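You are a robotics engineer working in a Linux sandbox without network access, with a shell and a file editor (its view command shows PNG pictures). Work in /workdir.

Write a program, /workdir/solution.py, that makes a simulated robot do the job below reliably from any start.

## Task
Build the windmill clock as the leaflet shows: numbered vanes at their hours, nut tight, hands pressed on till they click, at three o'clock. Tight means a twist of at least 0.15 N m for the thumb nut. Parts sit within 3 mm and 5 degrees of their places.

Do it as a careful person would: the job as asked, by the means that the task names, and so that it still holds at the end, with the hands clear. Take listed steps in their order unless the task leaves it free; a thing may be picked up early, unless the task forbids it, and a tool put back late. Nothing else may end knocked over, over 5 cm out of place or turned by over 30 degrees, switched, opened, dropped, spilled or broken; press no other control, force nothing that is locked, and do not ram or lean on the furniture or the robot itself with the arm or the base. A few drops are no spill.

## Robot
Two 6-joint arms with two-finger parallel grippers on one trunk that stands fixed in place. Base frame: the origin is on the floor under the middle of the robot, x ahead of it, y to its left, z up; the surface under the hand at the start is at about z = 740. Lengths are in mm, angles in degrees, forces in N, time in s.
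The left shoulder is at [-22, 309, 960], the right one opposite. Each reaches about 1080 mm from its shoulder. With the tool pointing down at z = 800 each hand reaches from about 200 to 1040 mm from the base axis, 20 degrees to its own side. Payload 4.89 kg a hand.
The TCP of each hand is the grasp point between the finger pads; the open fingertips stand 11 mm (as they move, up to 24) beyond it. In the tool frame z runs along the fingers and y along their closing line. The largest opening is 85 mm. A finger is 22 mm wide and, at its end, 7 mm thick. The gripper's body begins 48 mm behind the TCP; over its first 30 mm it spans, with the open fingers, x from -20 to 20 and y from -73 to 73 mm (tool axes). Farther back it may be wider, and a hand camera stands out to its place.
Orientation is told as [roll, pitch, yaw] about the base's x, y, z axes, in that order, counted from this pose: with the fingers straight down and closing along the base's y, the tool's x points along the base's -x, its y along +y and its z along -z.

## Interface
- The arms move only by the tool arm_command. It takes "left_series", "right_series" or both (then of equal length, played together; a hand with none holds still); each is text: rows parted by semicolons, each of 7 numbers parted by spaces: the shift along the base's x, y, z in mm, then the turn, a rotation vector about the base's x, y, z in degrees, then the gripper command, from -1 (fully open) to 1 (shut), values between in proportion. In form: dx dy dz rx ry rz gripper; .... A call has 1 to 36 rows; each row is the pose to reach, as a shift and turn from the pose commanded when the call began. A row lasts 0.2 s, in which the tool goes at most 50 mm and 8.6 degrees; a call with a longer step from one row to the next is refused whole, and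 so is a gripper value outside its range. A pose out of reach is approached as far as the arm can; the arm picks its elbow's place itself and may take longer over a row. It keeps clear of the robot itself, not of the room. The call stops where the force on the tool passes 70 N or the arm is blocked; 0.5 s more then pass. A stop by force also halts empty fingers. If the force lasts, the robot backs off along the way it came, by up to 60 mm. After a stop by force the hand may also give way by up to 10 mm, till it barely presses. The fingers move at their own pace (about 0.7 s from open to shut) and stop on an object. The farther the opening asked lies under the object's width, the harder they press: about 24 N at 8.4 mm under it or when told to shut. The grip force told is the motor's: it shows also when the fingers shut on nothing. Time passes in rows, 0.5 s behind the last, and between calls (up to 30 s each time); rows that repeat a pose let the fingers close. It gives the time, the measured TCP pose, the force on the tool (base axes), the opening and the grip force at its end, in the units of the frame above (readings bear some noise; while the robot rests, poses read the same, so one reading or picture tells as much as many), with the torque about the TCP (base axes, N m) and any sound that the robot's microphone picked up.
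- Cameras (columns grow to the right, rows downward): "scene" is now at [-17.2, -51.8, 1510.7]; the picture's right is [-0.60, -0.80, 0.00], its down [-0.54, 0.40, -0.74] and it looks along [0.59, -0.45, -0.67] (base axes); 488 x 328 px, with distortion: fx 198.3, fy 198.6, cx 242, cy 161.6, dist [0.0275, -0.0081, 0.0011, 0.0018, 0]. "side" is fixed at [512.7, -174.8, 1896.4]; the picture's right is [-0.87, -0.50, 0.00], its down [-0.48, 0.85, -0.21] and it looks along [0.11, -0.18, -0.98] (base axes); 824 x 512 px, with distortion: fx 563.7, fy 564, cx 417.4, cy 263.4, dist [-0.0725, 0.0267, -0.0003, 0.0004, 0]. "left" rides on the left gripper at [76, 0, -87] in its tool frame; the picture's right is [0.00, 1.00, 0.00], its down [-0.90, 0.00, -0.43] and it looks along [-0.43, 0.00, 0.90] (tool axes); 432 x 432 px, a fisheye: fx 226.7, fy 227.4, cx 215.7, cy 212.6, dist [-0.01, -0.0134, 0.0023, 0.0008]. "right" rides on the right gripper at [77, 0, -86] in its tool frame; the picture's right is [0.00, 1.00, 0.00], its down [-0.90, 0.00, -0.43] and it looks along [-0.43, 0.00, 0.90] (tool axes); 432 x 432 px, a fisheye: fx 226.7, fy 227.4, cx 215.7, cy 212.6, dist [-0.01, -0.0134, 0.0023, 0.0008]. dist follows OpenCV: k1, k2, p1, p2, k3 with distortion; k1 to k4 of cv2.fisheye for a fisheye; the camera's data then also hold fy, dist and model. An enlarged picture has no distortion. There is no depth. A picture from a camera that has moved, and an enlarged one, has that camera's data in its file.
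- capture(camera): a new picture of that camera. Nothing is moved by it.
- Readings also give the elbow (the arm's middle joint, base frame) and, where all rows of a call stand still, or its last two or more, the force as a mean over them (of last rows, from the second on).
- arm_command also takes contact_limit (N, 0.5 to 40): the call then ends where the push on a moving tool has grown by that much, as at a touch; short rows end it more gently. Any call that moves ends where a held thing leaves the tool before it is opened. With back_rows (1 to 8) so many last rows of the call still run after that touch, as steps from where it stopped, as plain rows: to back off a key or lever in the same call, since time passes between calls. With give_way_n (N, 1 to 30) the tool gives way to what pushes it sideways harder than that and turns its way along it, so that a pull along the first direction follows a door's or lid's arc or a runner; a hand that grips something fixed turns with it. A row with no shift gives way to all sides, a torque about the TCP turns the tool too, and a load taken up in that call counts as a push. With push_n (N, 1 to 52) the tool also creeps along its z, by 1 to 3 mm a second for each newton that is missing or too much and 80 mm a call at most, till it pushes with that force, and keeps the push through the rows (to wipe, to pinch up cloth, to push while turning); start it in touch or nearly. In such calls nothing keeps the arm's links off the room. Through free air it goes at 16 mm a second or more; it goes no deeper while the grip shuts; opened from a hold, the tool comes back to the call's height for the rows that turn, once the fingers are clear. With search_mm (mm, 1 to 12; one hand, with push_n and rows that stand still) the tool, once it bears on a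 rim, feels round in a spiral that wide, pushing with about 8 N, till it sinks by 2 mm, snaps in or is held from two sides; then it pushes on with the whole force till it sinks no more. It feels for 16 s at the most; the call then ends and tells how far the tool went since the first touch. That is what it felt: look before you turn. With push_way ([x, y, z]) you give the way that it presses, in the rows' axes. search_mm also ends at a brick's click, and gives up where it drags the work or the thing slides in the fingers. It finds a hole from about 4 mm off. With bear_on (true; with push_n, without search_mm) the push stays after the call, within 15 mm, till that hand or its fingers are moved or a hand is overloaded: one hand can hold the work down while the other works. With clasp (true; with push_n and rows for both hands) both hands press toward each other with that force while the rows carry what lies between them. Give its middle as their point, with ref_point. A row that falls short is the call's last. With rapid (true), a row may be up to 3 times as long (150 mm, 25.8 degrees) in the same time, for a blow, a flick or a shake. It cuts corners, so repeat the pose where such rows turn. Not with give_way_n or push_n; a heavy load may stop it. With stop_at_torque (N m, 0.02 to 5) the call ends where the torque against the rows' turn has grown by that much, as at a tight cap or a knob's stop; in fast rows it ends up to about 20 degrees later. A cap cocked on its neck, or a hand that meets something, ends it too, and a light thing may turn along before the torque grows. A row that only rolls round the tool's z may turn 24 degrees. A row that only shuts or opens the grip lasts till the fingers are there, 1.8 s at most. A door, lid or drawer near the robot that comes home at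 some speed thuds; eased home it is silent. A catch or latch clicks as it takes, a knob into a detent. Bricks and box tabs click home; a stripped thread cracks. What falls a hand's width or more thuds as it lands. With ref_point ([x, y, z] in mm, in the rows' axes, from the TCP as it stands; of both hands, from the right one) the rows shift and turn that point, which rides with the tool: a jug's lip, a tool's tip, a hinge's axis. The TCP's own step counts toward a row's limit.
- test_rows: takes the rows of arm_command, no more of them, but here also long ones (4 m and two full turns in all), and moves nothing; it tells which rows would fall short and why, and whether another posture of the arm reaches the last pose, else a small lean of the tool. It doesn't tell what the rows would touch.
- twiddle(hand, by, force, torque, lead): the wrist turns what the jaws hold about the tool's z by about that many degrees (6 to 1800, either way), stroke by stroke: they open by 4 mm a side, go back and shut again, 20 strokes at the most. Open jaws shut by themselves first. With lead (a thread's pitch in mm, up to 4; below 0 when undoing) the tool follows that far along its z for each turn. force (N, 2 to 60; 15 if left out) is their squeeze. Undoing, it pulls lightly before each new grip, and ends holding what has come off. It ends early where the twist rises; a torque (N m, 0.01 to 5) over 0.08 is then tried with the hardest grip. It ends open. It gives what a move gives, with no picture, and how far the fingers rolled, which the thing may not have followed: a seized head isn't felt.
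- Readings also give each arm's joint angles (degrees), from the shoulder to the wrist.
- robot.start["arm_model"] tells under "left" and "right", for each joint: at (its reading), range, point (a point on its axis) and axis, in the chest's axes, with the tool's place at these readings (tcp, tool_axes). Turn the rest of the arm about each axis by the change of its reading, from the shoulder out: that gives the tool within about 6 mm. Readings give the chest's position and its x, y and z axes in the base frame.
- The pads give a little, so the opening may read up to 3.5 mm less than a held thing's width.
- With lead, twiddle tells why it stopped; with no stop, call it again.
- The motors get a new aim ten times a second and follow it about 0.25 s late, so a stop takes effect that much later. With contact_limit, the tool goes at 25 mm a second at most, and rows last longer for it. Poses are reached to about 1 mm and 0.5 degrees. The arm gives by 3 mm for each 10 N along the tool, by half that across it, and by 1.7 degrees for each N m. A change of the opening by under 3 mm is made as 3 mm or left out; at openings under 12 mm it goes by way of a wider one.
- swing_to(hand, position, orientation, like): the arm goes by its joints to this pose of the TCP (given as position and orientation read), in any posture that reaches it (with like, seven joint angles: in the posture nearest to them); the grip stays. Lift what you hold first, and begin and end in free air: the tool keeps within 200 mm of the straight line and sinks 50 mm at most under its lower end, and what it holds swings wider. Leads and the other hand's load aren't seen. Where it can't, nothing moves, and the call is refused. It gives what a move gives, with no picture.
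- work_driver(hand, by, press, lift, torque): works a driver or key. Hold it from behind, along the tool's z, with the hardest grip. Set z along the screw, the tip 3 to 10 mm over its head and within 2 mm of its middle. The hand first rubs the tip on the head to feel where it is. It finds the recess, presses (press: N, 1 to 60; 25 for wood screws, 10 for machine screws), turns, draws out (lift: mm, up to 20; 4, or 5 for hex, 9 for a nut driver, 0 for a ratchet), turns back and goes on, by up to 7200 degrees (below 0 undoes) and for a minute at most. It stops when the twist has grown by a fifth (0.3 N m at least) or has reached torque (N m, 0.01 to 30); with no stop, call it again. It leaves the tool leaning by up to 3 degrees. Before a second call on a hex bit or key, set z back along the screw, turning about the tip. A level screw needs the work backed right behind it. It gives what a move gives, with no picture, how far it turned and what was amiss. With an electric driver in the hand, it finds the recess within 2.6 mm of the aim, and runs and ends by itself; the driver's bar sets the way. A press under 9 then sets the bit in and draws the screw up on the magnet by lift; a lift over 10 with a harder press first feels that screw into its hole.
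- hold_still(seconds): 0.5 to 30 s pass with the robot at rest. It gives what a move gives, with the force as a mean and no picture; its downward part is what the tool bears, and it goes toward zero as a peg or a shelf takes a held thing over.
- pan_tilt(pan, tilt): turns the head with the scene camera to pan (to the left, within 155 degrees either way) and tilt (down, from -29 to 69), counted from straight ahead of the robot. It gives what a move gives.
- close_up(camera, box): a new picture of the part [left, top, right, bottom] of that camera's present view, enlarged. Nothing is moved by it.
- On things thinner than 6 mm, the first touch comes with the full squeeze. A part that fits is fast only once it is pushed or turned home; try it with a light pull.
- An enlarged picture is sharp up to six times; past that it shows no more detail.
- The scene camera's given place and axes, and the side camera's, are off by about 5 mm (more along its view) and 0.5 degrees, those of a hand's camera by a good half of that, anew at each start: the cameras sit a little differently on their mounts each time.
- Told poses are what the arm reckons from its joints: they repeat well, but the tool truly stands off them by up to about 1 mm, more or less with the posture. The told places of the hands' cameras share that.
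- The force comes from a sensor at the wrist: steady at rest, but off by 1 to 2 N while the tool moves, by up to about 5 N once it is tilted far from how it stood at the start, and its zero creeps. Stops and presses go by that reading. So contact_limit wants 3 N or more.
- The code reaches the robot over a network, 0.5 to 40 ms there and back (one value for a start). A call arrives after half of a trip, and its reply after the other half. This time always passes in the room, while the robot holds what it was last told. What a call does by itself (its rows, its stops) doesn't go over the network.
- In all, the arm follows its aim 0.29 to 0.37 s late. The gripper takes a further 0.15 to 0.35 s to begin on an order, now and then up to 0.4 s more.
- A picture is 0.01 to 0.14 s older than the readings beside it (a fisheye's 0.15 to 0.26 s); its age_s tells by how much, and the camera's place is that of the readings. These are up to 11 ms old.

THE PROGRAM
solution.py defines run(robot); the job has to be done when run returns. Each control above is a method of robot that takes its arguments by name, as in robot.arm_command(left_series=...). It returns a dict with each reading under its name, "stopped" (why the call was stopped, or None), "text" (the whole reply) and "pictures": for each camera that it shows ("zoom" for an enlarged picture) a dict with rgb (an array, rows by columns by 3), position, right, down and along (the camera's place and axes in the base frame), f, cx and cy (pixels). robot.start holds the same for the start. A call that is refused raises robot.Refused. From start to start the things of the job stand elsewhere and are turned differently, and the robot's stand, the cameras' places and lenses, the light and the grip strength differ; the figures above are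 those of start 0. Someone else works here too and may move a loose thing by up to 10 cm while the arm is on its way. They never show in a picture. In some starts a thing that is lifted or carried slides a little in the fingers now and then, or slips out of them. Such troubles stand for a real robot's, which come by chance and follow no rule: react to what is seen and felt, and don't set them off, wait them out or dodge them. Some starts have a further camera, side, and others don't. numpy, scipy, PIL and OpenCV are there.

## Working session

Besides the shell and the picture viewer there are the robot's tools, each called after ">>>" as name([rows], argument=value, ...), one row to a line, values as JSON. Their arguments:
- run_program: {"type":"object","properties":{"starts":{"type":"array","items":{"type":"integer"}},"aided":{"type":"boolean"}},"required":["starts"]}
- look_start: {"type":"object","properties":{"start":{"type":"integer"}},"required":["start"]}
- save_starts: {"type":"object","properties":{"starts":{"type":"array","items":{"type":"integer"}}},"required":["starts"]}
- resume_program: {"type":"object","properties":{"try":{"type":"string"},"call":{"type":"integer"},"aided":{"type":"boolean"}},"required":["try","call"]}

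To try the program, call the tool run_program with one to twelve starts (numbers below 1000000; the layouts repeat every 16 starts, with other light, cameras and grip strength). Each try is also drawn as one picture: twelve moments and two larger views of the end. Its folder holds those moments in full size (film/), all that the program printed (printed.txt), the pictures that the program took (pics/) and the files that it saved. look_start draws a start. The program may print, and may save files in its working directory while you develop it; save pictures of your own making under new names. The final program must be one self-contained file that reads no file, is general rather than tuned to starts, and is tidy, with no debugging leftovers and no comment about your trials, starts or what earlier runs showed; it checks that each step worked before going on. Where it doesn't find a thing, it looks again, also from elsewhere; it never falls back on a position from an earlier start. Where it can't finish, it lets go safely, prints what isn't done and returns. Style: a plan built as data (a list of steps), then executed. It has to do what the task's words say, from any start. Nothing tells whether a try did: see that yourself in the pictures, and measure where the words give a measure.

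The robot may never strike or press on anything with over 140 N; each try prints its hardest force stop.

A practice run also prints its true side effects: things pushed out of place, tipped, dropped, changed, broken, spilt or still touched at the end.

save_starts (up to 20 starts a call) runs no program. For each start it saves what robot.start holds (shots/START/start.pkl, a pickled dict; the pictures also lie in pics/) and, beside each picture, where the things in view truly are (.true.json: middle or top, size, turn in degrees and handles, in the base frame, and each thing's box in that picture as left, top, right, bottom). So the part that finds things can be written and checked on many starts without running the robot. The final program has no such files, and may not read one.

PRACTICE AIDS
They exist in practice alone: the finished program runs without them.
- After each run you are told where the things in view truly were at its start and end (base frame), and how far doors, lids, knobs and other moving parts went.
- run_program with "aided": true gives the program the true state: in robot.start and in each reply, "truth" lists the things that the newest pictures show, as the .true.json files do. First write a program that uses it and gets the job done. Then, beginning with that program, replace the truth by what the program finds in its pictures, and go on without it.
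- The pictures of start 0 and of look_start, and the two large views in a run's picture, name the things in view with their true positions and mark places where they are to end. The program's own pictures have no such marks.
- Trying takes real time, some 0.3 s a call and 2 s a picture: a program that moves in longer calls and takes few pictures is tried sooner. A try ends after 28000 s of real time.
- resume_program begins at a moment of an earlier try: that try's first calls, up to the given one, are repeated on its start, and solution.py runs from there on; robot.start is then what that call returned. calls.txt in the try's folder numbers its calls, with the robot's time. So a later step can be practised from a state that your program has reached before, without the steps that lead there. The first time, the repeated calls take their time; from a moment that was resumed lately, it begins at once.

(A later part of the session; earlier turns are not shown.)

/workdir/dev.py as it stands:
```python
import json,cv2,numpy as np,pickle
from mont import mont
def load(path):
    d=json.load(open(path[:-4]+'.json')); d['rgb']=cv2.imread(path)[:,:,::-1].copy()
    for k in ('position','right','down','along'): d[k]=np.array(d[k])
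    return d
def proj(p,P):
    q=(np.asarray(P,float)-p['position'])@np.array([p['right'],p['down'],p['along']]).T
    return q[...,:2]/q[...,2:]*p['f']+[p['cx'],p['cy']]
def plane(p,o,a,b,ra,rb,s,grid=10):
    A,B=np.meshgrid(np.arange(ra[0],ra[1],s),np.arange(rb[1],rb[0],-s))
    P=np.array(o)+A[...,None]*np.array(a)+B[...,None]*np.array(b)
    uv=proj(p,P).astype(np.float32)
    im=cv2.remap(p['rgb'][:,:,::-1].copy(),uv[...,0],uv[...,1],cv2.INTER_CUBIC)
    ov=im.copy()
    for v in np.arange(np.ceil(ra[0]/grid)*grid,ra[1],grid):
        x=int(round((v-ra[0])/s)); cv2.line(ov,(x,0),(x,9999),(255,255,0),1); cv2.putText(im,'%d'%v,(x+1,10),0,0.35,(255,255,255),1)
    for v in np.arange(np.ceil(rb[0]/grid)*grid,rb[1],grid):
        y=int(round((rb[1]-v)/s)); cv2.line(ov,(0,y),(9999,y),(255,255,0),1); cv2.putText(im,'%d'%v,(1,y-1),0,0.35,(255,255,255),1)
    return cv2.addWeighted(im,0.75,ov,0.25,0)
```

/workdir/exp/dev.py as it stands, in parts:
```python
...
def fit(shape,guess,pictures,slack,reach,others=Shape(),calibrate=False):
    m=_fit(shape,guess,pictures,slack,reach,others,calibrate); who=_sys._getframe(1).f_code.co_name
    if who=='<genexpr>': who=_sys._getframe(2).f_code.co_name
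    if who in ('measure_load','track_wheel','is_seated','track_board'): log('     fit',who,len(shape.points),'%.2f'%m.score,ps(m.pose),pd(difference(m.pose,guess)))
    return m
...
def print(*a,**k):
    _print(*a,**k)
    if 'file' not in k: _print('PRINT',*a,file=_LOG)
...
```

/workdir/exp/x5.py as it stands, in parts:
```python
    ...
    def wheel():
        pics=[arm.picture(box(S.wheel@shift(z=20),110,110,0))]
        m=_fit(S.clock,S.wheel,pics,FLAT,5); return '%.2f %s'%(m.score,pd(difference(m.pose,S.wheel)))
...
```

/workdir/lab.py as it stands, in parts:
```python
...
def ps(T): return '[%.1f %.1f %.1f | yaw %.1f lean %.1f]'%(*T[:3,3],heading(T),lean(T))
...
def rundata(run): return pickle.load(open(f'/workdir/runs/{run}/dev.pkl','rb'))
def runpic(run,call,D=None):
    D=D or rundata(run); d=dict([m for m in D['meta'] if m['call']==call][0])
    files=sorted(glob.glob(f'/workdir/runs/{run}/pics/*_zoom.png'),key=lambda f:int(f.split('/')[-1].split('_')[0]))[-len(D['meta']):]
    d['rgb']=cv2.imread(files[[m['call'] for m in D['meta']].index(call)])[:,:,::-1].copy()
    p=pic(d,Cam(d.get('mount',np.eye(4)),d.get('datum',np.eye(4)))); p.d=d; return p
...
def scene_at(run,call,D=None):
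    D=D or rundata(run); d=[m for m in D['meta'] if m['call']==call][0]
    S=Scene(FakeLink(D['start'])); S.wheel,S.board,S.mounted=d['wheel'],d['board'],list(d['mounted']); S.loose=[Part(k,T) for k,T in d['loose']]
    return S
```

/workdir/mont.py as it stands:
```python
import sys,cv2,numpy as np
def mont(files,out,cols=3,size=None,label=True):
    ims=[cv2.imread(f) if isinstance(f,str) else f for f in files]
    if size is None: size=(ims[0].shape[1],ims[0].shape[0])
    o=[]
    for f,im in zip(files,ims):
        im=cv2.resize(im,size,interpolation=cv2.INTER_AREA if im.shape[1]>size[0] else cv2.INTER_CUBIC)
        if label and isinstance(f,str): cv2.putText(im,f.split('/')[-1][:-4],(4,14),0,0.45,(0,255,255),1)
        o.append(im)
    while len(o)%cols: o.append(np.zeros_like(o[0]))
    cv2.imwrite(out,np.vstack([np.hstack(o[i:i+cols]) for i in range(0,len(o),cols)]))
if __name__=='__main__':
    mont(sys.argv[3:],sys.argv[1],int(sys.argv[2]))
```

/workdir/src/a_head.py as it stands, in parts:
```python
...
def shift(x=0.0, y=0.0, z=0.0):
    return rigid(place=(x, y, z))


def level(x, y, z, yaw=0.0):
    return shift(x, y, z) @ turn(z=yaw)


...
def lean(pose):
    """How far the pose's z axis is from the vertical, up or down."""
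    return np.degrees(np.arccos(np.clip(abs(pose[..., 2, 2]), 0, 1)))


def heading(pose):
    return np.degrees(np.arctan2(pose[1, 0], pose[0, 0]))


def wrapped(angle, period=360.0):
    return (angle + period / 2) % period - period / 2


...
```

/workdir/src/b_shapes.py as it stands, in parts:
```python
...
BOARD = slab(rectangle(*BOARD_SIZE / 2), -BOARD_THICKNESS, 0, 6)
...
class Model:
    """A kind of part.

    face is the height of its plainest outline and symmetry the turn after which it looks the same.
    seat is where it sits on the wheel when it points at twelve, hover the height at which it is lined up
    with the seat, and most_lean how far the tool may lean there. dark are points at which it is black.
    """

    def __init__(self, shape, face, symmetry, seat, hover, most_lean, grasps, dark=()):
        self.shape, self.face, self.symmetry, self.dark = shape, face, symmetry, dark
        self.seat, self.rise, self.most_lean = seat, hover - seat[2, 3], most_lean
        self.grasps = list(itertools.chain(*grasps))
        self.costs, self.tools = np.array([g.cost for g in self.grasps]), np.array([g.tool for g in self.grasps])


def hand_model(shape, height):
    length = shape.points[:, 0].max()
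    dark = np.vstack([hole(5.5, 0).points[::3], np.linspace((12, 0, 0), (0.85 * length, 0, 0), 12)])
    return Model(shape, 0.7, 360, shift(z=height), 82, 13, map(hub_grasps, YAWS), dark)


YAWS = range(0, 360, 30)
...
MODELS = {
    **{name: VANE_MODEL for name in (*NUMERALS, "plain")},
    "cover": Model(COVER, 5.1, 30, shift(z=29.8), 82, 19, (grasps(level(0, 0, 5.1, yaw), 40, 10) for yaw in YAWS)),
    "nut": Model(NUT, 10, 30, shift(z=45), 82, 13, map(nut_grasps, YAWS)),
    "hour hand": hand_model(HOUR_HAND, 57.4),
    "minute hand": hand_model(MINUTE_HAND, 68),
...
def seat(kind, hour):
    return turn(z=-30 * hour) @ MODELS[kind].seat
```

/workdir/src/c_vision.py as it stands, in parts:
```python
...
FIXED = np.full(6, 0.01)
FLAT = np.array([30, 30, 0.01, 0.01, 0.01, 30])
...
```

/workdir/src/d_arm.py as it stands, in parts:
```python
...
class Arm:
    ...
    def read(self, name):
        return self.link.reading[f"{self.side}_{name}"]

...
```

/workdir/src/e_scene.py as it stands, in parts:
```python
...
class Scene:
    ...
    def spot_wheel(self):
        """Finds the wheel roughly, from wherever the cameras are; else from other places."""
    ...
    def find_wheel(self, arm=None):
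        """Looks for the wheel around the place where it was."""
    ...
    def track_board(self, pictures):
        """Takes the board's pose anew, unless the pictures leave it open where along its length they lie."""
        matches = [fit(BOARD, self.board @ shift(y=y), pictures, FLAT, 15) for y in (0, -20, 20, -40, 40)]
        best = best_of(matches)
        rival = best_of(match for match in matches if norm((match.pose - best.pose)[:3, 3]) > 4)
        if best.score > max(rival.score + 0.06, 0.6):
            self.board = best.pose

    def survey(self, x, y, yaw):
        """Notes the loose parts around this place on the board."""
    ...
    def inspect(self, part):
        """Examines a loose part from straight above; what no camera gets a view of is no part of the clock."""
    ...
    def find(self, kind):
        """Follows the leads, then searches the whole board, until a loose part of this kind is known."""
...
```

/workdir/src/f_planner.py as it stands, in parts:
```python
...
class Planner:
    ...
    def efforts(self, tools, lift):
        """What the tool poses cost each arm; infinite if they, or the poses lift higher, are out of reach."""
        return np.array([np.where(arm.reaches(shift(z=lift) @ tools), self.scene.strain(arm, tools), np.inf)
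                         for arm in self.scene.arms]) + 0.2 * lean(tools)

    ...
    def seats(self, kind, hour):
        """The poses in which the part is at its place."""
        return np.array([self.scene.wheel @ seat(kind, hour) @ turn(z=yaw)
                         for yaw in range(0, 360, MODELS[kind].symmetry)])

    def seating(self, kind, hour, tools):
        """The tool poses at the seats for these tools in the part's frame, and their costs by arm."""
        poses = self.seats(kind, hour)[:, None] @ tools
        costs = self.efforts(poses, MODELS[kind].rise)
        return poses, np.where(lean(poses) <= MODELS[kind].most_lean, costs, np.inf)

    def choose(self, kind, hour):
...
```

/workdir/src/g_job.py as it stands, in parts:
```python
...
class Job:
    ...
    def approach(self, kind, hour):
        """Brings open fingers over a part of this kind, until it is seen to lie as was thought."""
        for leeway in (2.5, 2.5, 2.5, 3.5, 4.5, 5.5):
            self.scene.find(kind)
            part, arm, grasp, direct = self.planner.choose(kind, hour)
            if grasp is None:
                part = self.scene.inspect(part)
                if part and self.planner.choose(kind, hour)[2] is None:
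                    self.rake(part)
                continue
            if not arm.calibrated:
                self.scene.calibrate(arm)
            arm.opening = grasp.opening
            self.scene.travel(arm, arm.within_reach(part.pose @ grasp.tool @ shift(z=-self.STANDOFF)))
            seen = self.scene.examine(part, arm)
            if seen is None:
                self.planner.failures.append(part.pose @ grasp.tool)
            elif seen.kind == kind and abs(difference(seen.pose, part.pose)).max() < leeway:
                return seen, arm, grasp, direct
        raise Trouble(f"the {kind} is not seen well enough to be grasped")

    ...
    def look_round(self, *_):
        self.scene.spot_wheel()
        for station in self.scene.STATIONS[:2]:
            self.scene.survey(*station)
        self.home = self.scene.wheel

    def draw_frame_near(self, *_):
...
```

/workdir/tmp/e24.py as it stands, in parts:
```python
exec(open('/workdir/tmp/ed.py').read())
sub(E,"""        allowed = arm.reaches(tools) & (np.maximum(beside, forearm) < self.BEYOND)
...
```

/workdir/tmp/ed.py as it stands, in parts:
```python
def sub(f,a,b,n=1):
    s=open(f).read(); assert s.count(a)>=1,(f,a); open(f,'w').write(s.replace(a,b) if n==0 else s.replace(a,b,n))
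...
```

```bash
cd /workdir && cat src/c_vision.py src/d_arm.py
```

```text
# ---------------------------------------------------------------- pictures

Match = namedtuple("Match", "score pose")
# How far a fitted pose may stray from its guess: shifts along x, y, z and turns about them.
FIXED = np.full(6, 0.01)
FLAT = np.array([30, 30, 0.01, 0.01, 0.01, 30])
LEVEL = np.array([30, 30, 10, 0.01, 0.01, 30])
FREE = np.array([30, 30, 4, 12, 12, 30])
MOUNT = np.array([3, 3, 7, 0.4, 0.4, 0.4])


def best_of(matches):
    return max(matches, key=lambda match: match.score, default=Match(0.0, np.eye(4)))


class Camera:
    """Takes enlarged pictures.

    mount is how the camera truly sits, relative to its told place; datum corrects the heights told by its arm.
    """

    def __init__(self, robot, name):
        self.robot, self.name, self.mount, self.datum = robot, name, np.eye(4), np.eye(4)
        self.native = robot.start["pictures"][name]
        self.size = np.array(self.native["rgb"].shape[1::-1])

    def picture(self, place=None, points=None, hand=Shape()):
        """A picture of the whole view, or of these points as the camera sees them from its place."""
        low, high = np.zeros(2), self.size
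        if points is not None:
            local = apply(inv(place), points)
            slope = norm(local[:, :2], axis=1) / np.maximum(local[:, 2], 1)
            spread = np.arctan(slope).clip(0, 0.95) if self.native["model"] == "fisheye" else slope
            pixels = (unit(local[:, :2]) * spread[:, None] * self.native["f"]
                      + (self.native["cx"], self.native["cy"])).clip(0, self.size)
            half = np.maximum(np.ptp(pixels, axis=0) / 2 + 6, 40)
            middle = ((pixels.min(0) + pixels.max(0)) / 2)
            low, high = (middle - half).clip(0), np.minimum(middle + half, self.size)
        reply = self.robot.close_up(camera=self.name, box=[int(v) for v in (*low, *high)])
        return Picture(reply["pictures"]["zoom"], self, hand)


def told_place(data):
    return rigid(np.transpose([data["right"], data["down"], data["along"]]), data["position"])


class Picture:
    """A picture without distortion; hand is the shape of the gripper that stands in its way."""

    def __init__(self, data, camera, hand):
        self.colours = cv2.GaussianBlur(data["rgb"].astype(np.float32), (0, 0), 0.8)
        self.told, self.camera, self.hand = camera.datum @ told_place(data), camera, hand
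        self.focal, self.middle = data["f"], np.array([data["cx"], data["cy"]]) - 0.25     # to pixel centres

    @property
    def place(self):
        return self.told @ self.camera.mount

    def project(self, points):
        local = apply(inv(self.place), points)
        return local[..., :2] / np.maximum(local[..., 2:], 1) * self.focal + self.middle

    def shows(self, points):
        pixels = self.project(points)
        shown = ((pixels > 2) & (pixels < np.subtract(self.colours.shape[1::-1], 3))).all(-1)
        shown[shown] = ~self.hand.hides(points[shown], self.place[:3, 3])
        return shown

    def sample(self, pixels):
        return cv2.remap(self.colours, pixels.astype(np.float32), None, cv2.INTER_LINEAR,
                         borderMode=cv2.BORDER_REPLICATE)

    def edges_across(self, pixels, normals, reach):
        """Edges on a line across each pixel: their offsets and strengths from 0 to 1."""
        offsets = np.arange(-np.ceil(reach) - 2, np.ceil(reach) + 3)
        line = pixels[:, None] + offsets[:, None] * normals[:, None]
        aside = 1.5 * normals[:, None, ::-1] * (1, -1)
        before, on, after = (self.sample(line + k * aside) for k in (-1, 0, 1))
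        profile = (before + on + after) / 3
        slope = norm(profile[:, 2:] - profile[:, :-2], axis=-1) / 2
        low, peak, high = slope[:, :-2], slope[:, 1:-1], slope[:, 2:]
        drift = norm(after - before, axis=-1)[:, 2:-2] / 3
        faint = 1.8 + 0.012 * profile[:, 2:-2].mean(-1)
        strength = (peak ** 2 - 2 * drift ** 2).clip(0) / (peak ** 2 + faint ** 2)
        fine = 0.5 * (low - high) / np.minimum(low - 2 * peak + high, -1e-6)
        return offsets[2:-2] + fine.clip(-1, 1), strength * (peak >= low) * (peak > high)


class Trace:
    """The edges that one picture shows near those of a shape, within reach (mm) of them."""

    def __init__(self, picture, shape, pose, reach, others):
        eye = picture.place[:3, 3]
        points, tangents = shape.edges(apply(inv(pose), eye))
        placed = apply(pose, points)
        seen = picture.shows(placed)
        seen[seen] = ~others.hides(placed[seen], eye)
        self.picture, self.points, self.share = picture, points[seen], seen.mean()
        if seen.any():
            self.pixels = picture.project(placed[seen])
            along = picture.project(apply(pose, self.points + tangents[seen])) - self.pixels
            scale = picture.focal / np.median(norm(placed[seen] - eye, axis=1))
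            self.normals = unit(along)[:, ::-1] * (1, -1)
            self.weights = (norm(along, axis=1) / scale).clip(0, 1)
            self.reach = max(reach * scale, 3)
            self.offsets, self.strengths = picture.edges_across(self.pixels, self.normals, self.reach)

    def gaps(self, pose, spread):
        """How far the edges found lie from the shape's, and how likely each is the right one."""
        moved = ((self.picture.project(apply(pose, self.points)) - self.pixels) * self.normals).sum(1)
        gaps = self.offsets - moved[:, None]
        return gaps, self.strengths * np.exp(-0.5 * (gaps / spread) ** 2)

    def equations(self, pose, spread):
        """Weighted rows for a change of the pose and of the camera's mount, and their right side."""
        gaps, likely = self.gaps(pose, spread)
        total = likely.sum(1) + 1e-9
        place, placed = self.picture.place, apply(pose, self.points)
        local = apply(inv(place), placed)
        slope = np.c_[self.normals, -(self.normals * local[:, :2]).sum(1) / local[:, 2]]
        slope *= self.picture.focal / local[:, 2:]
        pull = slope @ place[:3, :3].T
        rows = np.c_[pull, np.radians(np.cross(placed - pose[:3, 3], pull)),
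                     -slope, -np.radians(np.cross(local, slope))]
        weight = np.sqrt(self.weights * total / (total + 0.3)) / (0.5 + spread)
        return rows * weight[:, None], (likely * gaps).sum(1) / total * weight


def fit(shape, guess, pictures, slack, reach, others=Shape(), calibrate=False):
    """Moves the shape from the guess until its edges lie on those in the pictures.

    The score is the share of its edges found there. With calibrate, the camera's mount is fitted too.
    """
    pose, camera = guess, pictures[0].camera
    firmness = 1 / np.r_[slack[:5], FIXED[5] if shape is COVER else slack[5], MOUNT]     # the cover is round
    free = 12 if calibrate else 6
    for near, rounds in ((reach, 8), (reach / 4, 4), (0, 3)):
        traces = [Trace(picture, shape, pose, near, others) for picture in pictures]
        traces = [trace for trace in traces if len(trace.points) >= 8]
        if sum(max(trace.share, len(trace.points) / 400) for trace in traces) < 0.2:
            return Match(0.0, guess)
        for progress in np.linspace(1, 0, rounds):
            rows, sides = zip(*(t.equations(pose, (t.reach / 2.5) ** progress) for t in traces))
            drift = np.r_[difference(pose, guess), difference(camera.mount, np.eye(4))]
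            rows = np.vstack([*rows, np.diag(firmness)])[:, :free]
            change = np.linalg.solve(rows.T @ rows, rows.T @ np.r_[(*sides, -drift * firmness)])
            pose = nudged(pose, change[:6])
            if calibrate:
                camera.mount = camera.mount @ nudged(np.eye(4), change[6:])
    found = np.concatenate([trace.gaps(pose, 1.0)[1].max(1) for trace in traces])
    return Match(np.average(found, weights=np.concatenate([t.weights for t in traces])), pose)


def flatten(pictures, plane, half, pixel):
    """What the pictures show of a plane around its origin; rows go along its x, columns along y."""
    x, y = np.meshgrid(*(np.arange(-h, h + pixel / 2, pixel) for h in half), indexing="ij")
    points = apply(plane, np.stack([x, y, 0 * x], -1))
    image, known = np.zeros((*x.shape, 3), np.float32), np.zeros(x.shape, bool)
    for picture in pictures:
        new = ~known
        new[new] = picture.shows(points[new])
        image[new], known = picture.sample(picture.project(points))[new], known | new
    return image, known


def sightings(shape, face, pictures, plane, half, pixel, turns=range(0, 360, 5), count=6, dark=()):
    """Likely poses of a shape that lies on the plane, by the outline that it has at the height face.

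    At the points dark, if any, the shape is darker than what lies around it.
    """
    image, known = flatten(pictures, plane @ shift(z=face), half, pixel)
    tone = np.log(cv2.GaussianBlur(image, (0, 0), 0.7) + 25)
    dx, dy = (cv2.Sobel(tone, cv2.CV_32F, *order) / 8 for order in ((0, 1), (1, 0)))
    xx, xy, yy = (cv2.GaussianBlur((a * b).sum(-1), (0, 0), 0.8) for a, b in ((dx, dx), (dx, dy), (dy, dy)))
    known = cv2.erode(known.astype(np.float32), np.ones((7, 7)))
    points, tangents = shape.edges(np.array([0, 0, 1e4]))
    chosen = np.flatnonzero((abs(points[:, 2] - face) < 1) & (abs(tangents[:, 2]) < 0.5))
    chosen = chosen[::1 + len(chosen) // 70]
    points, ways = points[chosen], np.degrees(np.arctan2(tangents[chosen, 1], tangents[chosen, 0]))
    middle = points.mean(0) * (1, 1, 0)
    margin = int(norm(points - middle, axis=1).max() / pixel) + 2
    fields = []
    for angle in np.radians(np.arange(0, 180, 15)):
        c, s = np.cos(angle), np.sin(angle)
        across = s * s * xx - 2 * s * c * xy + c * c * yy
        field = (4 * across - 3 * (xx + yy)).clip(0) / (across + 0.025 ** 2) * known
        field = cv2.dilate(field.astype(np.float32), np.ones((3, 3)))
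        fields.append(np.pad(cv2.GaussianBlur(field, (0, 0), 0.8), margin))
    darkness = cv2.morphologyEx(tone.max(-1), cv2.MORPH_BLACKHAT, np.ones((int(26 / pixel) | 1,) * 2))
    darkness = np.pad((darkness / 0.35).clip(0, 1), margin)

    def mean_under(layers, spots, yaw):
        steps = np.rint(apply(turn(z=yaw), spots - middle) / pixel).astype(int) + margin
        return sum(layer[row:row + len(known), column:column + known.shape[1]]
                   for layer, (row, column, _) in zip(layers, steps)) / len(steps)

    scores = np.array([mean_under([fields[round(way / 15) % 12] for way in ways + yaw], points, yaw)
                       * (mean_under(itertools.repeat(darkness), dark, yaw) if len(dark) else 1) for yaw in turns])
    best, found = scores.max(0), []
    while len(found) < count and best.max() > 0.3:
        row, column = np.unravel_index(best.argmax(), best.shape)
        yaw = turns[scores[:, row, column].argmax()]
        pose = plane @ level(row * pixel - half[0], column * pixel - half[1], 0, yaw) @ shift(*-middle)
        found.append(Match(best.max(), pose))
        cv2.circle(best, (int(column), int(row)), int(20 / pixel), 0, -1)
    return found


def numeral(pictures, pose):
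    """Reads a vane's numeral; one without is "plain"."""
    image, known = flatten(pictures, pose @ shift(42, 0, 9), (15, 16), 0.5)
    grey = image.mean(-1)[:, ::-1]
    paper = cv2.morphologyEx(grey, cv2.MORPH_CLOSE, np.ones((1, 17)))
    ink = (1 - (grey + 5) / (paper + 5)).astype(np.float32)
    if known.mean() < 0.9:
        return None
    if np.percentile(ink, 90) < 0.15:
        return "plain"
    likeness = {}
    for name, strokes in NUMERALS.items():
        pattern = np.zeros((51, 55), np.float32)
        for bottom, top in strokes:
            cv2.line(pattern, (round(27 + 2 * bottom), 3), (round(27 + 2 * top), 47), 1, 5)
        pattern = cv2.GaussianBlur(pattern, (0, 0), 1.2)
        likeness[name] = cv2.matchTemplate(ink, pattern, cv2.TM_CCOEFF_NORMED).max()
    best = max(likeness, key=likeness.get)
    return best if likeness[best] > 0.55 else None


# ---------------------------------------------------------------- arms

Posture = namedtuple("Posture", "spare roll bearing forearm")


class Arm:
    """One arm: its reach, its straight moves, its gripper and its camera."""

    WRIST_LIMIT = 166.0    # the last joint is kept this near the middle of its range
    SPARE_REACH = 9.0      # this much is left over where there is a choice
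    FOLDED = 180.0         # the forearm's end comes no nearer to the shoulder
    LOWEST_WRIST = TABLE + 120

    def __init__(self, link, side):
        self.link, self.side = link, side
        model = link.robot.start["arm_model"][side]
        joints = np.array(model["point"]) + link.reading["chest position"]
        across = np.array(model["axis"][1])
        flat = joints - np.outer(joints @ across, across)
        self.base = joints[0]
        self.offset = np.dot(joints[6] - joints[0], across)
        self.length = norm(flat[3] - flat[1]) + norm(flat[4] - flat[3])
        self.knuckle = norm((flat[6] - flat[5])[:2])
        self.hand_length = model["point"][5][2] - model["tcp"][2]
        self.camera = Camera(link.robot, side)
        self.aim = self.pose
        self.opening = FULL_OPENING
        self.lens = inv(self.pose) @ told_place(self.camera.native)
        self.calibrated = False

    def read(self, name):
        return self.link.reading[f"{self.side}_{name}"]

    @property
    def pose(self):
        spin = Rotation.from_euler("xyz", self.read("orientation"), degrees=True).as_matrix()
        return self.camera.datum @ rigid(spin, self.read("position")) @ DOWN

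    @property
    def width(self):
        return self.read("width")

    def posture(self, poses):
        """For tool poses: the reach to spare, the hand's roll, the arm's bearing and the forearm's end."""
        along, camera_side = poses[..., :3, 2], poses[..., :3, 0]
        wrist = poses[..., :3, 3] - self.hand_length * along - self.base
        radius = np.maximum(norm(wrist[..., :2], axis=-1), abs(self.offset) + 1)
        bearing = np.arctan2(wrist[..., 1], wrist[..., 0]) - np.arcsin(self.offset / radius)
        across = np.stack([-np.sin(bearing), np.cos(bearing), 0 * bearing], -1)
        outward = unit(np.cross(along, across))
        knuckle = wrist - self.knuckle * outward - self.offset * across
        stretch = norm(knuckle, axis=-1)
        roll = np.arctan2((np.cross(outward, camera_side) * along).sum(-1),
                          -(outward * camera_side).sum(-1))
        height = np.minimum(wrist[..., 2], knuckle[..., 2]) + self.base[2]
        spare = np.min([self.length - stretch, stretch - self.FOLDED, height - self.LOWEST_WRIST], axis=0)
        return Posture(spare, np.degrees(roll), np.degrees(bearing), knuckle + self.base)

    def reaches(self, poses, spare=SPARE_REACH / 3, wrist=WRIST_LIMIT):
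        posture = self.posture(poses)
        return (posture.spare >= spare) & (abs(posture.roll) <= wrist)

    def line(self, start, end, step=45.0):
        """Poses from start to end, a row apart; the wrist turns the way that its range allows."""
        def split(pose):
            axis = np.cross([0, 0, -1], pose[:3, 2])
            tilt, posture = unit(axis) * lean(pose), self.posture(pose)
            return tilt, heading(turn(*-tilt) @ pose @ DOWN), posture.roll + posture.bearing

        (tilt0, yaw0, round0), (tilt1, yaw1, round1) = split(start), split(end)
        spin = round1 - round0 + wrapped(yaw1 - yaw0 - (round1 - round0))
        travel = end[:3, 3] - start[:3, 3]
        count = 1 + int(max(norm(travel) / step, np.hypot(spin, norm(tilt1 - tilt0)) / 7.8))
        return [shift(*(start[:3, 3] + s * travel)) @ turn(*(tilt0 + s * (tilt1 - tilt0)))
                @ turn(z=yaw0 + s * spin) @ DOWN for s in np.arange(1, count + 1) / count]

    def follow(self, poses, **options):
        """Goes through the poses, one a row. Returns why it stopped early, or None."""
        poses = list(poses) + [poses[-1]]
        command = 1 - 2 * np.clip(self.opening / FULL_OPENING, 0, 1)
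        while poses:
            rows = [difference(pose, self.aim) for pose in poses[:36]]
            rows = list(itertools.takewhile(lambda row: norm(row[3:]) < 150, rows))
            text = "; ".join(" ".join(f"{v:.3f}" for v in (*row, command)) for row in rows)
            stopped = self.link.call("arm_command", **{f"{self.side}_series": text}, **options)
            done, poses = poses[:len(rows)], poses[len(rows):]
            if stopped:
                passed = [nudged(start, s * difference(end, start))
                          for start, end in zip([self.aim] + done, done) for s in np.linspace(0, 1, 17)]
                nearest = min(passed, key=lambda pose: norm(difference(pose, self.pose)))
                self.aim = nearest if "row's line" in stopped else self.pose
                return stopped
            off = difference(self.pose, done[-1])
            fell_short = norm(off[:3]) > 6 + 0.7 * norm(self.read("wrist_force")) or norm(off[3:]) > 3
            self.aim = self.pose if fell_short else done[-1]
            if fell_short and poses:
                return "the arm fell short"
        return None

    def move(self, *targets, step=45.0, **options):
        poses = [self.aim]
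        for target in targets:
            if abs(difference(target, poses[-1])).max() > 0.05:
                poses += self.line(poses[-1], target, step)
        return self.follow(poses[1:] or poses, **options)

    def within_reach(self, pose):
        """The pose, drawn toward the arm's base or pushed away from it as far as needed."""
        stretch = norm(self.posture(pose).forearm - self.base)
        excess = stretch - stretch.clip(self.FOLDED, self.length - self.SPARE_REACH / 2)
        return shift(*unit((self.base - pose[:3, 3]) * (1, 1, 0)) * 1.2 * excess) @ pose

    def way(self, start, end, step=45.0):
        """Poses along a line from start to end, which bends where it would leave the arm's reach."""
        return [self.within_reach(pose) for pose in [start] + self.line(start, end, step)]

    def travel(self, pose, height):
        """Up to this height at least, across and down to the pose."""
        height = max(height, min(self.aim[2, 3], pose[2, 3]))
        above = [self.within_reach(shift(z=max(height - p[2, 3], 0)) @ p) for p in (self.aim, pose)]
        if self.move(*self.way(*above), pose):
            raise Trouble(f"the {self.side} arm met something on its way")

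    def set_opening(self, opening):
        self.opening = opening
        command = 1 - 2 * np.clip(opening / FULL_OPENING, 0, 1)
        self.link.call("arm_command", **{f"{self.side}_series": f"0 0 0 0 0 0 {command:.3f}"})

    def picture(self, points=None):
        if self.link.last != "hold_still":
            self.link.call("hold_still", seconds=0.5)
            if norm(difference(self.pose, self.aim)[:3]) > 1.5 + 0.55 * norm(self.read("wrist_force")):
                self.aim = self.pose       # at rest and unloaded, the tool stands where it is aimed
        return self.camera.picture(self.pose @ self.lens, points, gripper(round(self.width)).at(self.pose))


class Link:
    """The robot's controls, with the newest readings and what has been heard."""

    def __init__(self, robot):
        self.robot, self.reading, self.last, self.heard = robot, robot.start, None, ""

    @property
    def clicked(self):
        return "snap" in self.heard or "click" in self.heard

    def call(self, control, **arguments):
        try:
            self.reading = getattr(self.robot, control)(**arguments)
        except self.robot.Refused as refusal:
            raise Trouble(f"{control} was refused: {refusal}") from None
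        self.last = control
        self.heard += f" {self.reading.get('heard') or ''}"
        return self.reading["stopped"]
```

```bash
cd /workdir && cat lab.py tmp/ed.py exp/dev.py mk.sh tmp/lg.sh
```

```text
import pickle,json,time,glob,sys
from mont import mont
def load(*names):
    g={}
    exec(compile(''.join(open(f'/workdir/src/{n}.py').read() for n in names),'sol','exec'),g); return g
globals().update({k:v for k,v in load('a_head','b_shapes','c_vision').items() if not k.startswith('__')})
class Cam:
    def __init__(s,mount=np.eye(4),datum=np.eye(4)): s.mount=mount; s.datum=datum
def pic(d,cam):
    hand=gripper(d['width']).at(d['tool']) if 'tool' in d else Shape()
    p=Picture(d,cam,hand); p.rgb=d['rgb']; return p
def overlay(p,items,k=2,others=Shape()):
    im=cv2.resize(p.rgb[:,:,::-1],None,fx=k,fy=k,interpolation=cv2.INTER_CUBIC)
    for shape,pose in items:
        P,_=shape.edges(apply(inv(pose),p.place[:3,3])); P=apply(pose,P); P=P[p.shows(P)&~others.hides(P,p.place[:3,3])]
        for u in p.project(P): cv2.circle(im,(int((u[0]*k+(k-1)/2)*16),int((u[1]*k+(k-1)/2)*16)),14,(0,255,0),-1,cv2.LINE_AA,4)
    return im
def ps(T): return '[%.1f %.1f %.1f | yaw %.1f lean %.1f]'%(*T[:3,3],heading(T),lean(T))
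G=load('a_head','b_shapes','c_vision','d_arm','e_scene','f_planner','g_job'); globals().update({k:v for k,v in G.items() if not k.startswith('__')})
class FakeRobot:
    def __init__(s,n): s.start=pickle.load(open(f'/workdir/shots/{n%16}/start.pkl','rb'))
def truth(n):
    T={}
    for f in glob.glob(f'/workdir/shots/{n%16}/pics/*.true.json'):
        for t in json.load(open(f))['things']: T[(t['name'],tuple(t['centre']))]=t
    return list(T.values())
NAMES={'plain vane':'plain','number three vane':'III','number six vane':'VI','number nine vane':'IX','hub cover':'cover','thumb nut':'nut','hour hand':'hour hand','minute hand':'minute hand'}
def rundata(run): return pickle.load(open(f'/workdir/runs/{run}/dev.pkl','rb'))
def runpic(run,call,D=None):
    D=D or rundata(run); d=dict([m for m in D['meta'] if m['call']==call][0])
    files=sorted(glob.glob(f'/workdir/runs/{run}/pics/*_zoom.png'),key=lambda f:int(f.split('/')[-1].split('_')[0]))[-len(D['meta']):]
    d['rgb']=cv2.imread(files[[m['call'] for m in D['meta']].index(call)])[:,:,::-1].copy()
    p=pic(d,Cam(d.get('mount',np.eye(4)),d.get('datum',np.eye(4)))); p.d=d; return p
def clock_of(mounted): return FRAME+joined(MODELS[k].shape.at(seat(k,h)) for k,h in mounted)
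def sheet(ims,cols=3,size=520,out='/workdir/tmp/a.png'):
    ims=[cv2.copyMakeBorder(cv2.resize(i,None,fx=size/max(i.shape[:2]),fy=size/max(i.shape[:2]),interpolation=cv2.INTER_AREA),0,size,0,size,0)[:size,:size] for i in ims]
    ims+=[0*ims[0]]*(-len(ims)%cols)
    cv2.imwrite(out,np.vstack([np.hstack(ims[k:k+cols]) for k in range(0,len(ims),cols)]))
def auto(p,k=2):
    d=p.d; items=[]; others=Shape()
    if d.get('load'): items.append((MODELS[d['load'][0]].shape,d['tool']@d['load'][1])); others=items[0][0].at(items[0][1])
    im=overlay(p,items+[(MODELS[k_].shape,T) for k_,T in d['loose']],k)
    im2=overlay(p,[(clock_of(d['mounted']),d['wheel'])],k,others)
    m=(im2[...,1]>200)&(im2[...,0]<80)&(im2[...,2]<80); im[m]=(255,255,0)
    return im
class FakeLink:
    def __init__(s,start): s.robot=type('R',(),{'start':start})(); s.reading=start
def scene_at(run,call,D=None):
    D=D or rundata(run); d=[m for m in D['meta'] if m['call']==call][0]
    S=Scene(FakeLink(D['start'])); S.wheel,S.board,S.mounted=d['wheel'],d['board'],list(d['mounted']); S.loose=[Part(k,T) for k,T in d['loose']]
    return S
def sub(f,a,b,n=1):
    s=open(f).read(); assert s.count(a)>=1,(f,a); open(f,'w').write(s.replace(a,b) if n==0 else s.replace(a,b,n))
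def between(f,a,b,new):
    s=open(f).read(); i=s.index(a); j=s.index(b,i); open(f,'w').write(s[:i]+new+s[j:])
A,B,C,D,E,F,G=['/workdir/src/'+n+'.py' for n in ('a_head','b_shapes','c_vision','d_arm','e_scene','f_planner','g_job')]


# ======================= development harness (not part of the solution)
import time as _time, pickle as _pickle, traceback as _tb, sys as _sys, json as _json, os as _os
_LOG=open('log.txt','w',buffering=1); _META=[]; _STATES={}; _T0=_time.time()
def ps(T): return '[%.1f %.1f %.1f | yaw %.1f lean %.1f]'%(*T[:3,3],heading(T),lean(T))
def pd(v): return '('+' '.join('%.1f'%x for x in v)+')'
def log(*a): print(*a,file=_LOG)
class Spy:
    def __init__(s, robot, n=0):
        s._r=robot; s.start=robot.start; s.Refused=robot.Refused; s.last=robot.start; s.n=n
    def __getattr__(s, name):
        f=getattr(s._r,name)
        def call(**kw):
            fr=_sys._getframe(1); names=[]
            while fr and len(names)<40: names.append(fr.f_code.co_name); fr=fr.f_back
            tag='<'.join([n for n in names if n not in ('call','follow','move','picture','<lambda>','<listcomp>','wrapper','travel','<genexpr>')][:2])
            try: r=f(**kw)
            except s.Refused as e: log('REFUSED',name,tag,e); raise
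            s.n+=1
            if name in ('close_up','capture'):
                d=dict(list(r['pictures'].values())[0]); d.pop('rgb'); c=kw['camera']; d.update(cam=c,tag=tag,box=kw.get('box'),call=s.n)
                if c in ('left','right'):
                    spin=Rotation.from_euler('xyz',s.last[c+'_orientation'],degrees=True).as_matrix()
                    d['datum']=[a.camera.datum for a in _JOB.scene.arms if a.side==c][0]
                    d.update(tool=d['datum']@rigid(spin,s.last[c+'_position'])@DOWN,width=s.last[c+'_width'])
                    d['mount']=[a.camera.mount for a in _JOB.scene.arms if a.side==c][0]
                    d.update(wheel=_JOB.scene.wheel,board=_JOB.scene.board,mounted=list(_JOB.scene.mounted),loose=[(p.kind,p.pose) for p in _JOB.scene.loose],
                             load=_JOB.load and (_JOB.load.kind,_JOB.load.hold))
                _META.append(d); log('#%d'%s.n,'pic',c,tag)
            else:
                s.last=r; h=kw.get('hand') or ('left' if 'left_series' in kw else 'right' if 'right_series' in kw else (_JOB.scene.working.side if _JOB.scene.working else 'right'))
                opts={k:v for k,v in kw.items() if not k.endswith('series') and k!='hand'}
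                if name!='hold_still' or r.get('heard') or r['stopped'] or 'nut' in tag or 'press' in tag:
                    log('#%d'%s.n,'t%.0f/%.0f'%(r['t'],_time.time()-_T0),name[:4],h[0],tag,opts or '',pd(r[h+'_position']),pd(r[h+'_orientation']),'w',r[h+'_width'],'F',pd(r.get(h+'_mean force',r[h+'_wrist_force'])),'Mz',r[h+'_torque'][2],
                        r.get('heard') or '',('STOP '+r['stopped'][:150]) if r['stopped'] else '')
                extra=[l for l in r['text'].split('\n') if 'out of reach' in l or not any(l.startswith(k) for k in ('left','right','t:','chest','head','heard','stopped'))]
                if extra and any(extra): log('   text:',' / '.join(extra)[:500])
            return r
        return call
_fit=fit
def fit(shape,guess,pictures,slack,reach,others=Shape(),calibrate=False):
    m=_fit(shape,guess,pictures,slack,reach,others,calibrate); who=_sys._getframe(1).f_code.co_name
    if who=='<genexpr>': who=_sys._getframe(2).f_code.co_name
    if who in ('measure_load','track_wheel','is_seated','track_board'): log('     fit',who,len(shape.points),'%.2f'%m.score,ps(m.pose),pd(difference(m.pose,guess)))
    return m
def _wrap(cls,name,show):
    f=getattr(cls,name)
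    def wrapper(self,*a,**k):
        t=_time.process_time(); r=f(self,*a,**k); log('  ==',name,show(self,a,r),'cpu %.1f'%(_time.process_time()-t)); return r
    setattr(cls,name,wrapper)
_wrap(Scene,'survey',lambda s,a,r:(a,[(p.kind,ps(p.pose),round(p.score,2)) for p in s.loose]))
_wrap(Scene,'examine',lambda s,a,r:r and (r.kind,ps(r.pose),round(r.score,2),pd(difference(r.pose,a[0].pose))))
_wrap(Scene,'calibrate',lambda s,a,r:(ps(s.wheel),pd(difference(a[0].camera.mount,np.eye(4))),a[0].side,'datum %.1f'%a[0].camera.datum[2,3]))
_wrap(Scene,'find_wheel',lambda s,a,r:ps(s.wheel))
_wrap(Planner,'choose',lambda s,a,r:r[2] and (a,ps(r[0].pose),r[1].side,ps(r[2].tool),r[2].cost,r[2].width,r[2].opening,r[3]))
_wrap(Planner,'free_spot',lambda s,a,r:ps(r))
_wrap(Job,'settle',lambda s,a,r:'%.1f'%(s.load.pose[2,3]-(s.scene.wheel@a[0])[2,3]))
_wrap(Job,'point',lambda s,a,r:pd(difference(s.load.pose,s.scene.wheel@a[0])))
def _state(job):
    S=job.scene
    return dict(home=job.home,todo=set(job.todo),fastened=job.fastened,wheel=S.wheel,board=S.board,mounted=list(S.mounted),loose=[(p.kind,p.pose,p.score) for p in S.loose],leads=list(S.leads),working=S.working and S.working.side,
        arms={a.side:dict(aim=a.aim,opening=a.opening,mount=a.camera.mount,datum=a.camera.datum,calibrated=a.calibrated) for a in S.arms},
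        load=job.load and (job.load.arm.side,job.load.kind,job.load.hour,job.load.hold))
def _restore(job,st):
    S=job.scene; A={a.side:a for a in S.arms}
    S.wheel,S.board,S.mounted,S.leads,S.working=st['wheel'],st['board'],st['mounted'],st['leads'],A.get(st['working'])
    job.home=st.get('home',st['wheel'])
    S.loose=[Part(*p) for p in st['loose']]; job.fastened=st.get('fastened',('nut',12) in S.mounted)
    for k,v in st['arms'].items(): a=A[k]; a.aim,a.opening,a.camera.mount,a.calibrated=v['aim'],v['opening'],v['mount'],v['calibrated']; a.camera.datum=v.get('datum',np.eye(4))
    if st['load']: job.load=Load(A[st['load'][0]],*st['load'][1:])
def checkpoint(job,index):
    spy=job.link.robot; _STATES[spy.n]=dict(_state(job),index=index,reading={k:v for k,v in spy.last.items() if k!='pictures'})
    _pickle.dump(dict(states=_STATES,meta=_META,start=spy.start),open('dev.pkl','wb'))
STOP_AT=None; RESUME=None; EXPERIMENT=None
def run(robot):
    global _JOB
    index=0
    if RESUME:
        old=_pickle.load(open('/workdir/runs/%s/dev.pkl'%RESUME[0],'rb')); st=old['states'][RESUME[1]]
        spy=Spy(robot,RESUME[1]); spy.start=old['start']; job=_JOB=Job(spy); spy.last=job.link.reading=st['reading']; _restore(job,st); index=RESUME[2] if len(RESUME)>2 else st['index']
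    else:
        spy=Spy(robot); job=_JOB=Job(spy)
    job.todo=set(range(index,len(PLAN)))
    if RESUME and len(RESUME)==2 and 'todo' in st: job.todo=set(st['todo'])
    class Stop(Exception): pass
    perform=job.perform
    def traced(step):
        nonlocal index
        index=min(job.todo); checkpoint(job,index); log('STEP',index,describe(step),'call',spy.n)
        if step.action==STOP_AT or index==STOP_AT: raise Stop
        try: perform(step)
        except (ValueError,LookupError,ArithmeticError): print('EXC',_tb.format_exc()[-600:]); raise
    job.perform=traced
    try:
        if EXPERIMENT: EXPERIMENT(job)
        else:
            job.work(); index=min(job.todo,default=len(PLAN))
            checkpoint(job,index); log('END',index,'call',spy.n)
            job.withdraw()
    except Stop: pass
    except BaseException: print(_tb.format_exc()[-700:]); log(_tb.format_exc())
    checkpoint(job,index) if spy.n not in _STATES else None
    print('reached step',index,'of',len(PLAN),'calls',spy.n,'t',spy.last['t'],'real',int(_time.time()-_T0))
_print=print
def print(*a,**k):
    _print(*a,**k)
    if 'file' not in k: _print('PRINT',*a,file=_LOG)
_wrap(Planner,'raking',lambda s,a,r:(r[0].side,ps(r[1]),pd(r[2])))
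_wrap(Scene,'amiss',lambda s,a,r:r)
_wrap(Scene,'is_seated',lambda s,a,r:(a[:2],r))
_wrap(Job,'nip_up',lambda s,a,r:r)

_wrap(Planner,'handle',lambda s,a,r:(r[0].side,ps(r[1].tool),ps(a[0])))
#!/bin/bash
# mk.sh            -> final solution ; mk.sh dev 'python lines' [file] -> with harness
cd /workdir
cat src/[a-g]_*.py > solution.py
if [ "$1" = dev ]; then cat exp/dev.py >> solution.py; [ -n "$3" ] && cat "$3" >> solution.py; echo "$2" >> solution.py; fi
python3 -m py_compile solution.py && wc -l solution.py
#!/bin/bash
# lg.sh run from to
sed -n "/^STEP $2 /,/^STEP $3 /p" runs/$1/log.txt | grep -v "pic \|fit track_board\|view<\|park<" | sed 's/np.float64//g; s/stopped in row//; s/; the commanded.*//; s/the force on the tool changed by as much as was asked//; s/ cpu .*//' | cut -c1-${4:-200}
```

```bash
cd /workdir && cp -r src tmp/src_bak9 && cat > tmp/e25.py <<'EOF'
exec(open('/workdir/tmp/ed.py').read())
# 1. square grasps only, for pressing a hand on
sub(B,'''    with the seat, and most_lean how far the tool may lean there. dark are points at which it is black.
    """

    def __init__(self, shape, face, symmetry, seat, hover, most_lean, grasps, dark=()):
        self.shape, self.face, self.symmetry, self.dark = shape, face, symmetry, dark
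        self.seat, self.rise, self.most_lean = seat, hover - seat[2, 3], most_lean
''','''    with the seat, and most_lean how far the tool may lean there; most_slant is how far off square to the part
    the fingers may close for that. dark are points at which it is black.
    """

    def __init__(self, shape, face, symmetry, seat, hover, most_lean, grasps, most_slant=45, dark=()):
        self.shape, self.face, self.symmetry, self.dark = shape, face, symmetry, dark
        self.seat, self.rise, self.most_lean, self.most_slant = seat, hover - seat[2, 3], most_lean, most_slant
''')
sub(B,'''def hand_model(shape, height):
    length''','''def hand_model(shape, height):
    """A clock hand is pressed on in a square grasp: in a slanting one it may turn under the push."""
    length''')
sub(B,'map(hub_grasps, YAWS), dark)','map(hub_grasps, YAWS), 15, dark)')
sub(F,'''        poses = self.seats(kind, hour)[:, None] @ tools
        costs = self.efforts(poses, MODELS[kind].rise)
        return poses, np.where(lean(poses) <= MODELS[kind].most_lean, costs, np.inf)
''','''        model, poses = MODELS[kind], self.seats(kind, hour)[:, None] @ tools
        slant = abs(wrapped(np.degrees(np.arctan2(tools[:, 1, 1], tools[:, 0, 1])), 90))
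        suitable = (lean(poses) <= model.most_lean) & (slant <= model.most_slant)
        return poses, np.where(suitable, self.efforts(poses, model.rise), np.inf)
''')
# 2a. the board's first pose comes from the wheel as a hand's camera sees it
sub(G,'''        self.scene.spot_wheel()
        for station in self.scene.STATIONS[:2]:
            self.scene.survey(*station)
        self.home = self.scene.wheel
''','''        """The frame stands on the middle of the board, so its pose is a first guess of the board's."""
        scene = self.scene
        scene.spot_wheel()
        scene.find_wheel()
        self.home = scene.board = scene.wheel
        for station in scene.STATIONS[:2]:
            scene.survey(*station)
''')
sub(E,'''        matches = [fit(BOARD, self.board @ shift(y=y), pictures, FLAT, 15) for y in (0, -20, 20, -40, 40)]
''','''        moves = [shift(y=y) for y in (0, -20, 20, -40, 40)] + [shift(x) for x in (-15, 15)]
        matches = [fit(BOARD, self.board @ move, pictures, FLAT, 15) for move in moves]
''')
# 2b.
sub(G,'''        for leeway in (2.5, 2.5, 2.5, 3.5, 4.5, 5.5):
            self.scene.find(kind)''','''        seen = None
        for leeway in (2.5, 2.5, 2.5, 3.5, 4.5, 5.5):
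            self.scene.find(kind)''')
sub(G,'''                part = self.scene.inspect(part)
''','''                part = part if part is seen else self.scene.inspect(part)
''')
EOF
python3 tmp/e25.py && ./mk.sh dev '' && awk 'length>120' src/*.py
cat > tmp/x.py <<'EOF'
from lab import *
D=rundata('055_start326')
print([ (m['call'],m['tag']) for m in D['meta'] if m['call']<105])
for calls in ([25,26,27,28],[51,52,53,54],[99,100,101,102]):
    S=scene_at('055_start326',calls[0],D); pics=[runpic('055_start326',c,D) for c in calls]
    print('board',ps(S.board),'wheel',ps(S.wheel))
    b0=S.board
    t=time.time(); S.track_board(pics); print(' old start ->',ps(S.board),time.time()-t)
    S.board=level(*scene_at('055_start326',25,D).wheel[:2,3],b0[2,3],heading(scene_at('055_start326',25,D).wheel)); S.track_board(pics); print(' wheel start ->',ps(S.board), fit(BOARD,S.board,pics,FIXED,0).score)
m=MODELS['minute hand']; sl=abs(wrapped(np.degrees(np.arctan2(m.tools[:,1,1],m.tools[:,0,1])),90)); print(np.unique(sl.round(1),return_counts=True))
EOF
python3 < tmp/x.py
```

```text
1960 solution.py
[(1, 'spot_wheel<look_round'), (2, 'spot_wheel<look_round'), (6, 'find_wheel<calibrate'), (9, 'calibrate<view'), (10, 'calibrate<view'), (13, 'calibrate<view'), (14, 'calibrate<view'), (17, 'calibrate<view'), (18, 'calibrate<view'), (21, 'calibrate<view'), (22, 'calibrate<view'), (25, 'survey<look_round'), (26, 'survey<look_round'), (27, 'survey<look_round'), (28, 'survey<look_round'), (32, 'find_wheel<calibrate'), (35, 'calibrate<view'), (36, 'calibrate<view'), (39, 'calibrate<view'), (40, 'calibrate<view'), (43, 'calibrate<view'), (44, 'calibrate<view'), (47, 'calibrate<view'), (48, 'calibrate<view'), (51, 'survey<look_round'), (52, 'survey<look_round'), (53, 'survey<look_round'), (54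, 'survey<look_round'), (63, 'find_wheel<slide_frame'), (67, 'examine<approach'), (73, 'measure_load<measure_both'), (78, 'look_at_seat<release'), (82, 'examine<approach'), (92, 'find_wheel<recover'), (95, 'amiss<check_parts'), (96, 'confirms<amiss'), (99, 'survey<follow_leads'), (100, 'survey<follow_leads'), (101, 'survey<follow_leads'), (102, 'survey<follow_leads')]
board [820.7 -19.5 749.0 | yaw -0.4 lean 0.0] wheel [834.3 -15.4 749.0 | yaw 0.1 lean 0.0]
 old start -> [832.5 -14.5 749.0 | yaw 0.2 lean 0.0] 0.12602567672729492
 wheel start -> [832.5 -14.5 749.0 | yaw 0.2 lean 0.0] 0.8118825430259891
board [820.7 -19.5 749.0 | yaw -0.4 lean 0.0] wheel [835.0 -15.2 749.0 | yaw -0.3 lean 0.0]
 old start -> [834.2 -15.7 749.0 | yaw -0.2 lean 0.0] 0.12413620948791504
 wheel start -> [834.2 -15.7 749.0 | yaw -0.2 lean 0.0] 0.8330370637350747
board [820.7 -19.5 749.0 | yaw -0.4 lean 0.0] wheel [806.2 -14.2 749.0 | yaw 0.3 lean 0.0]
 old start -> [833.0 -13.8 749.0 | yaw 0.1 lean 0.0] 0.12346744537353516
 wheel start -> [833.0 -13.8 749.0 | yaw 0.1 lean 0.0] 0.8079564090838924
(array([ 0., 30.]), array([ 958, 1080]))
```

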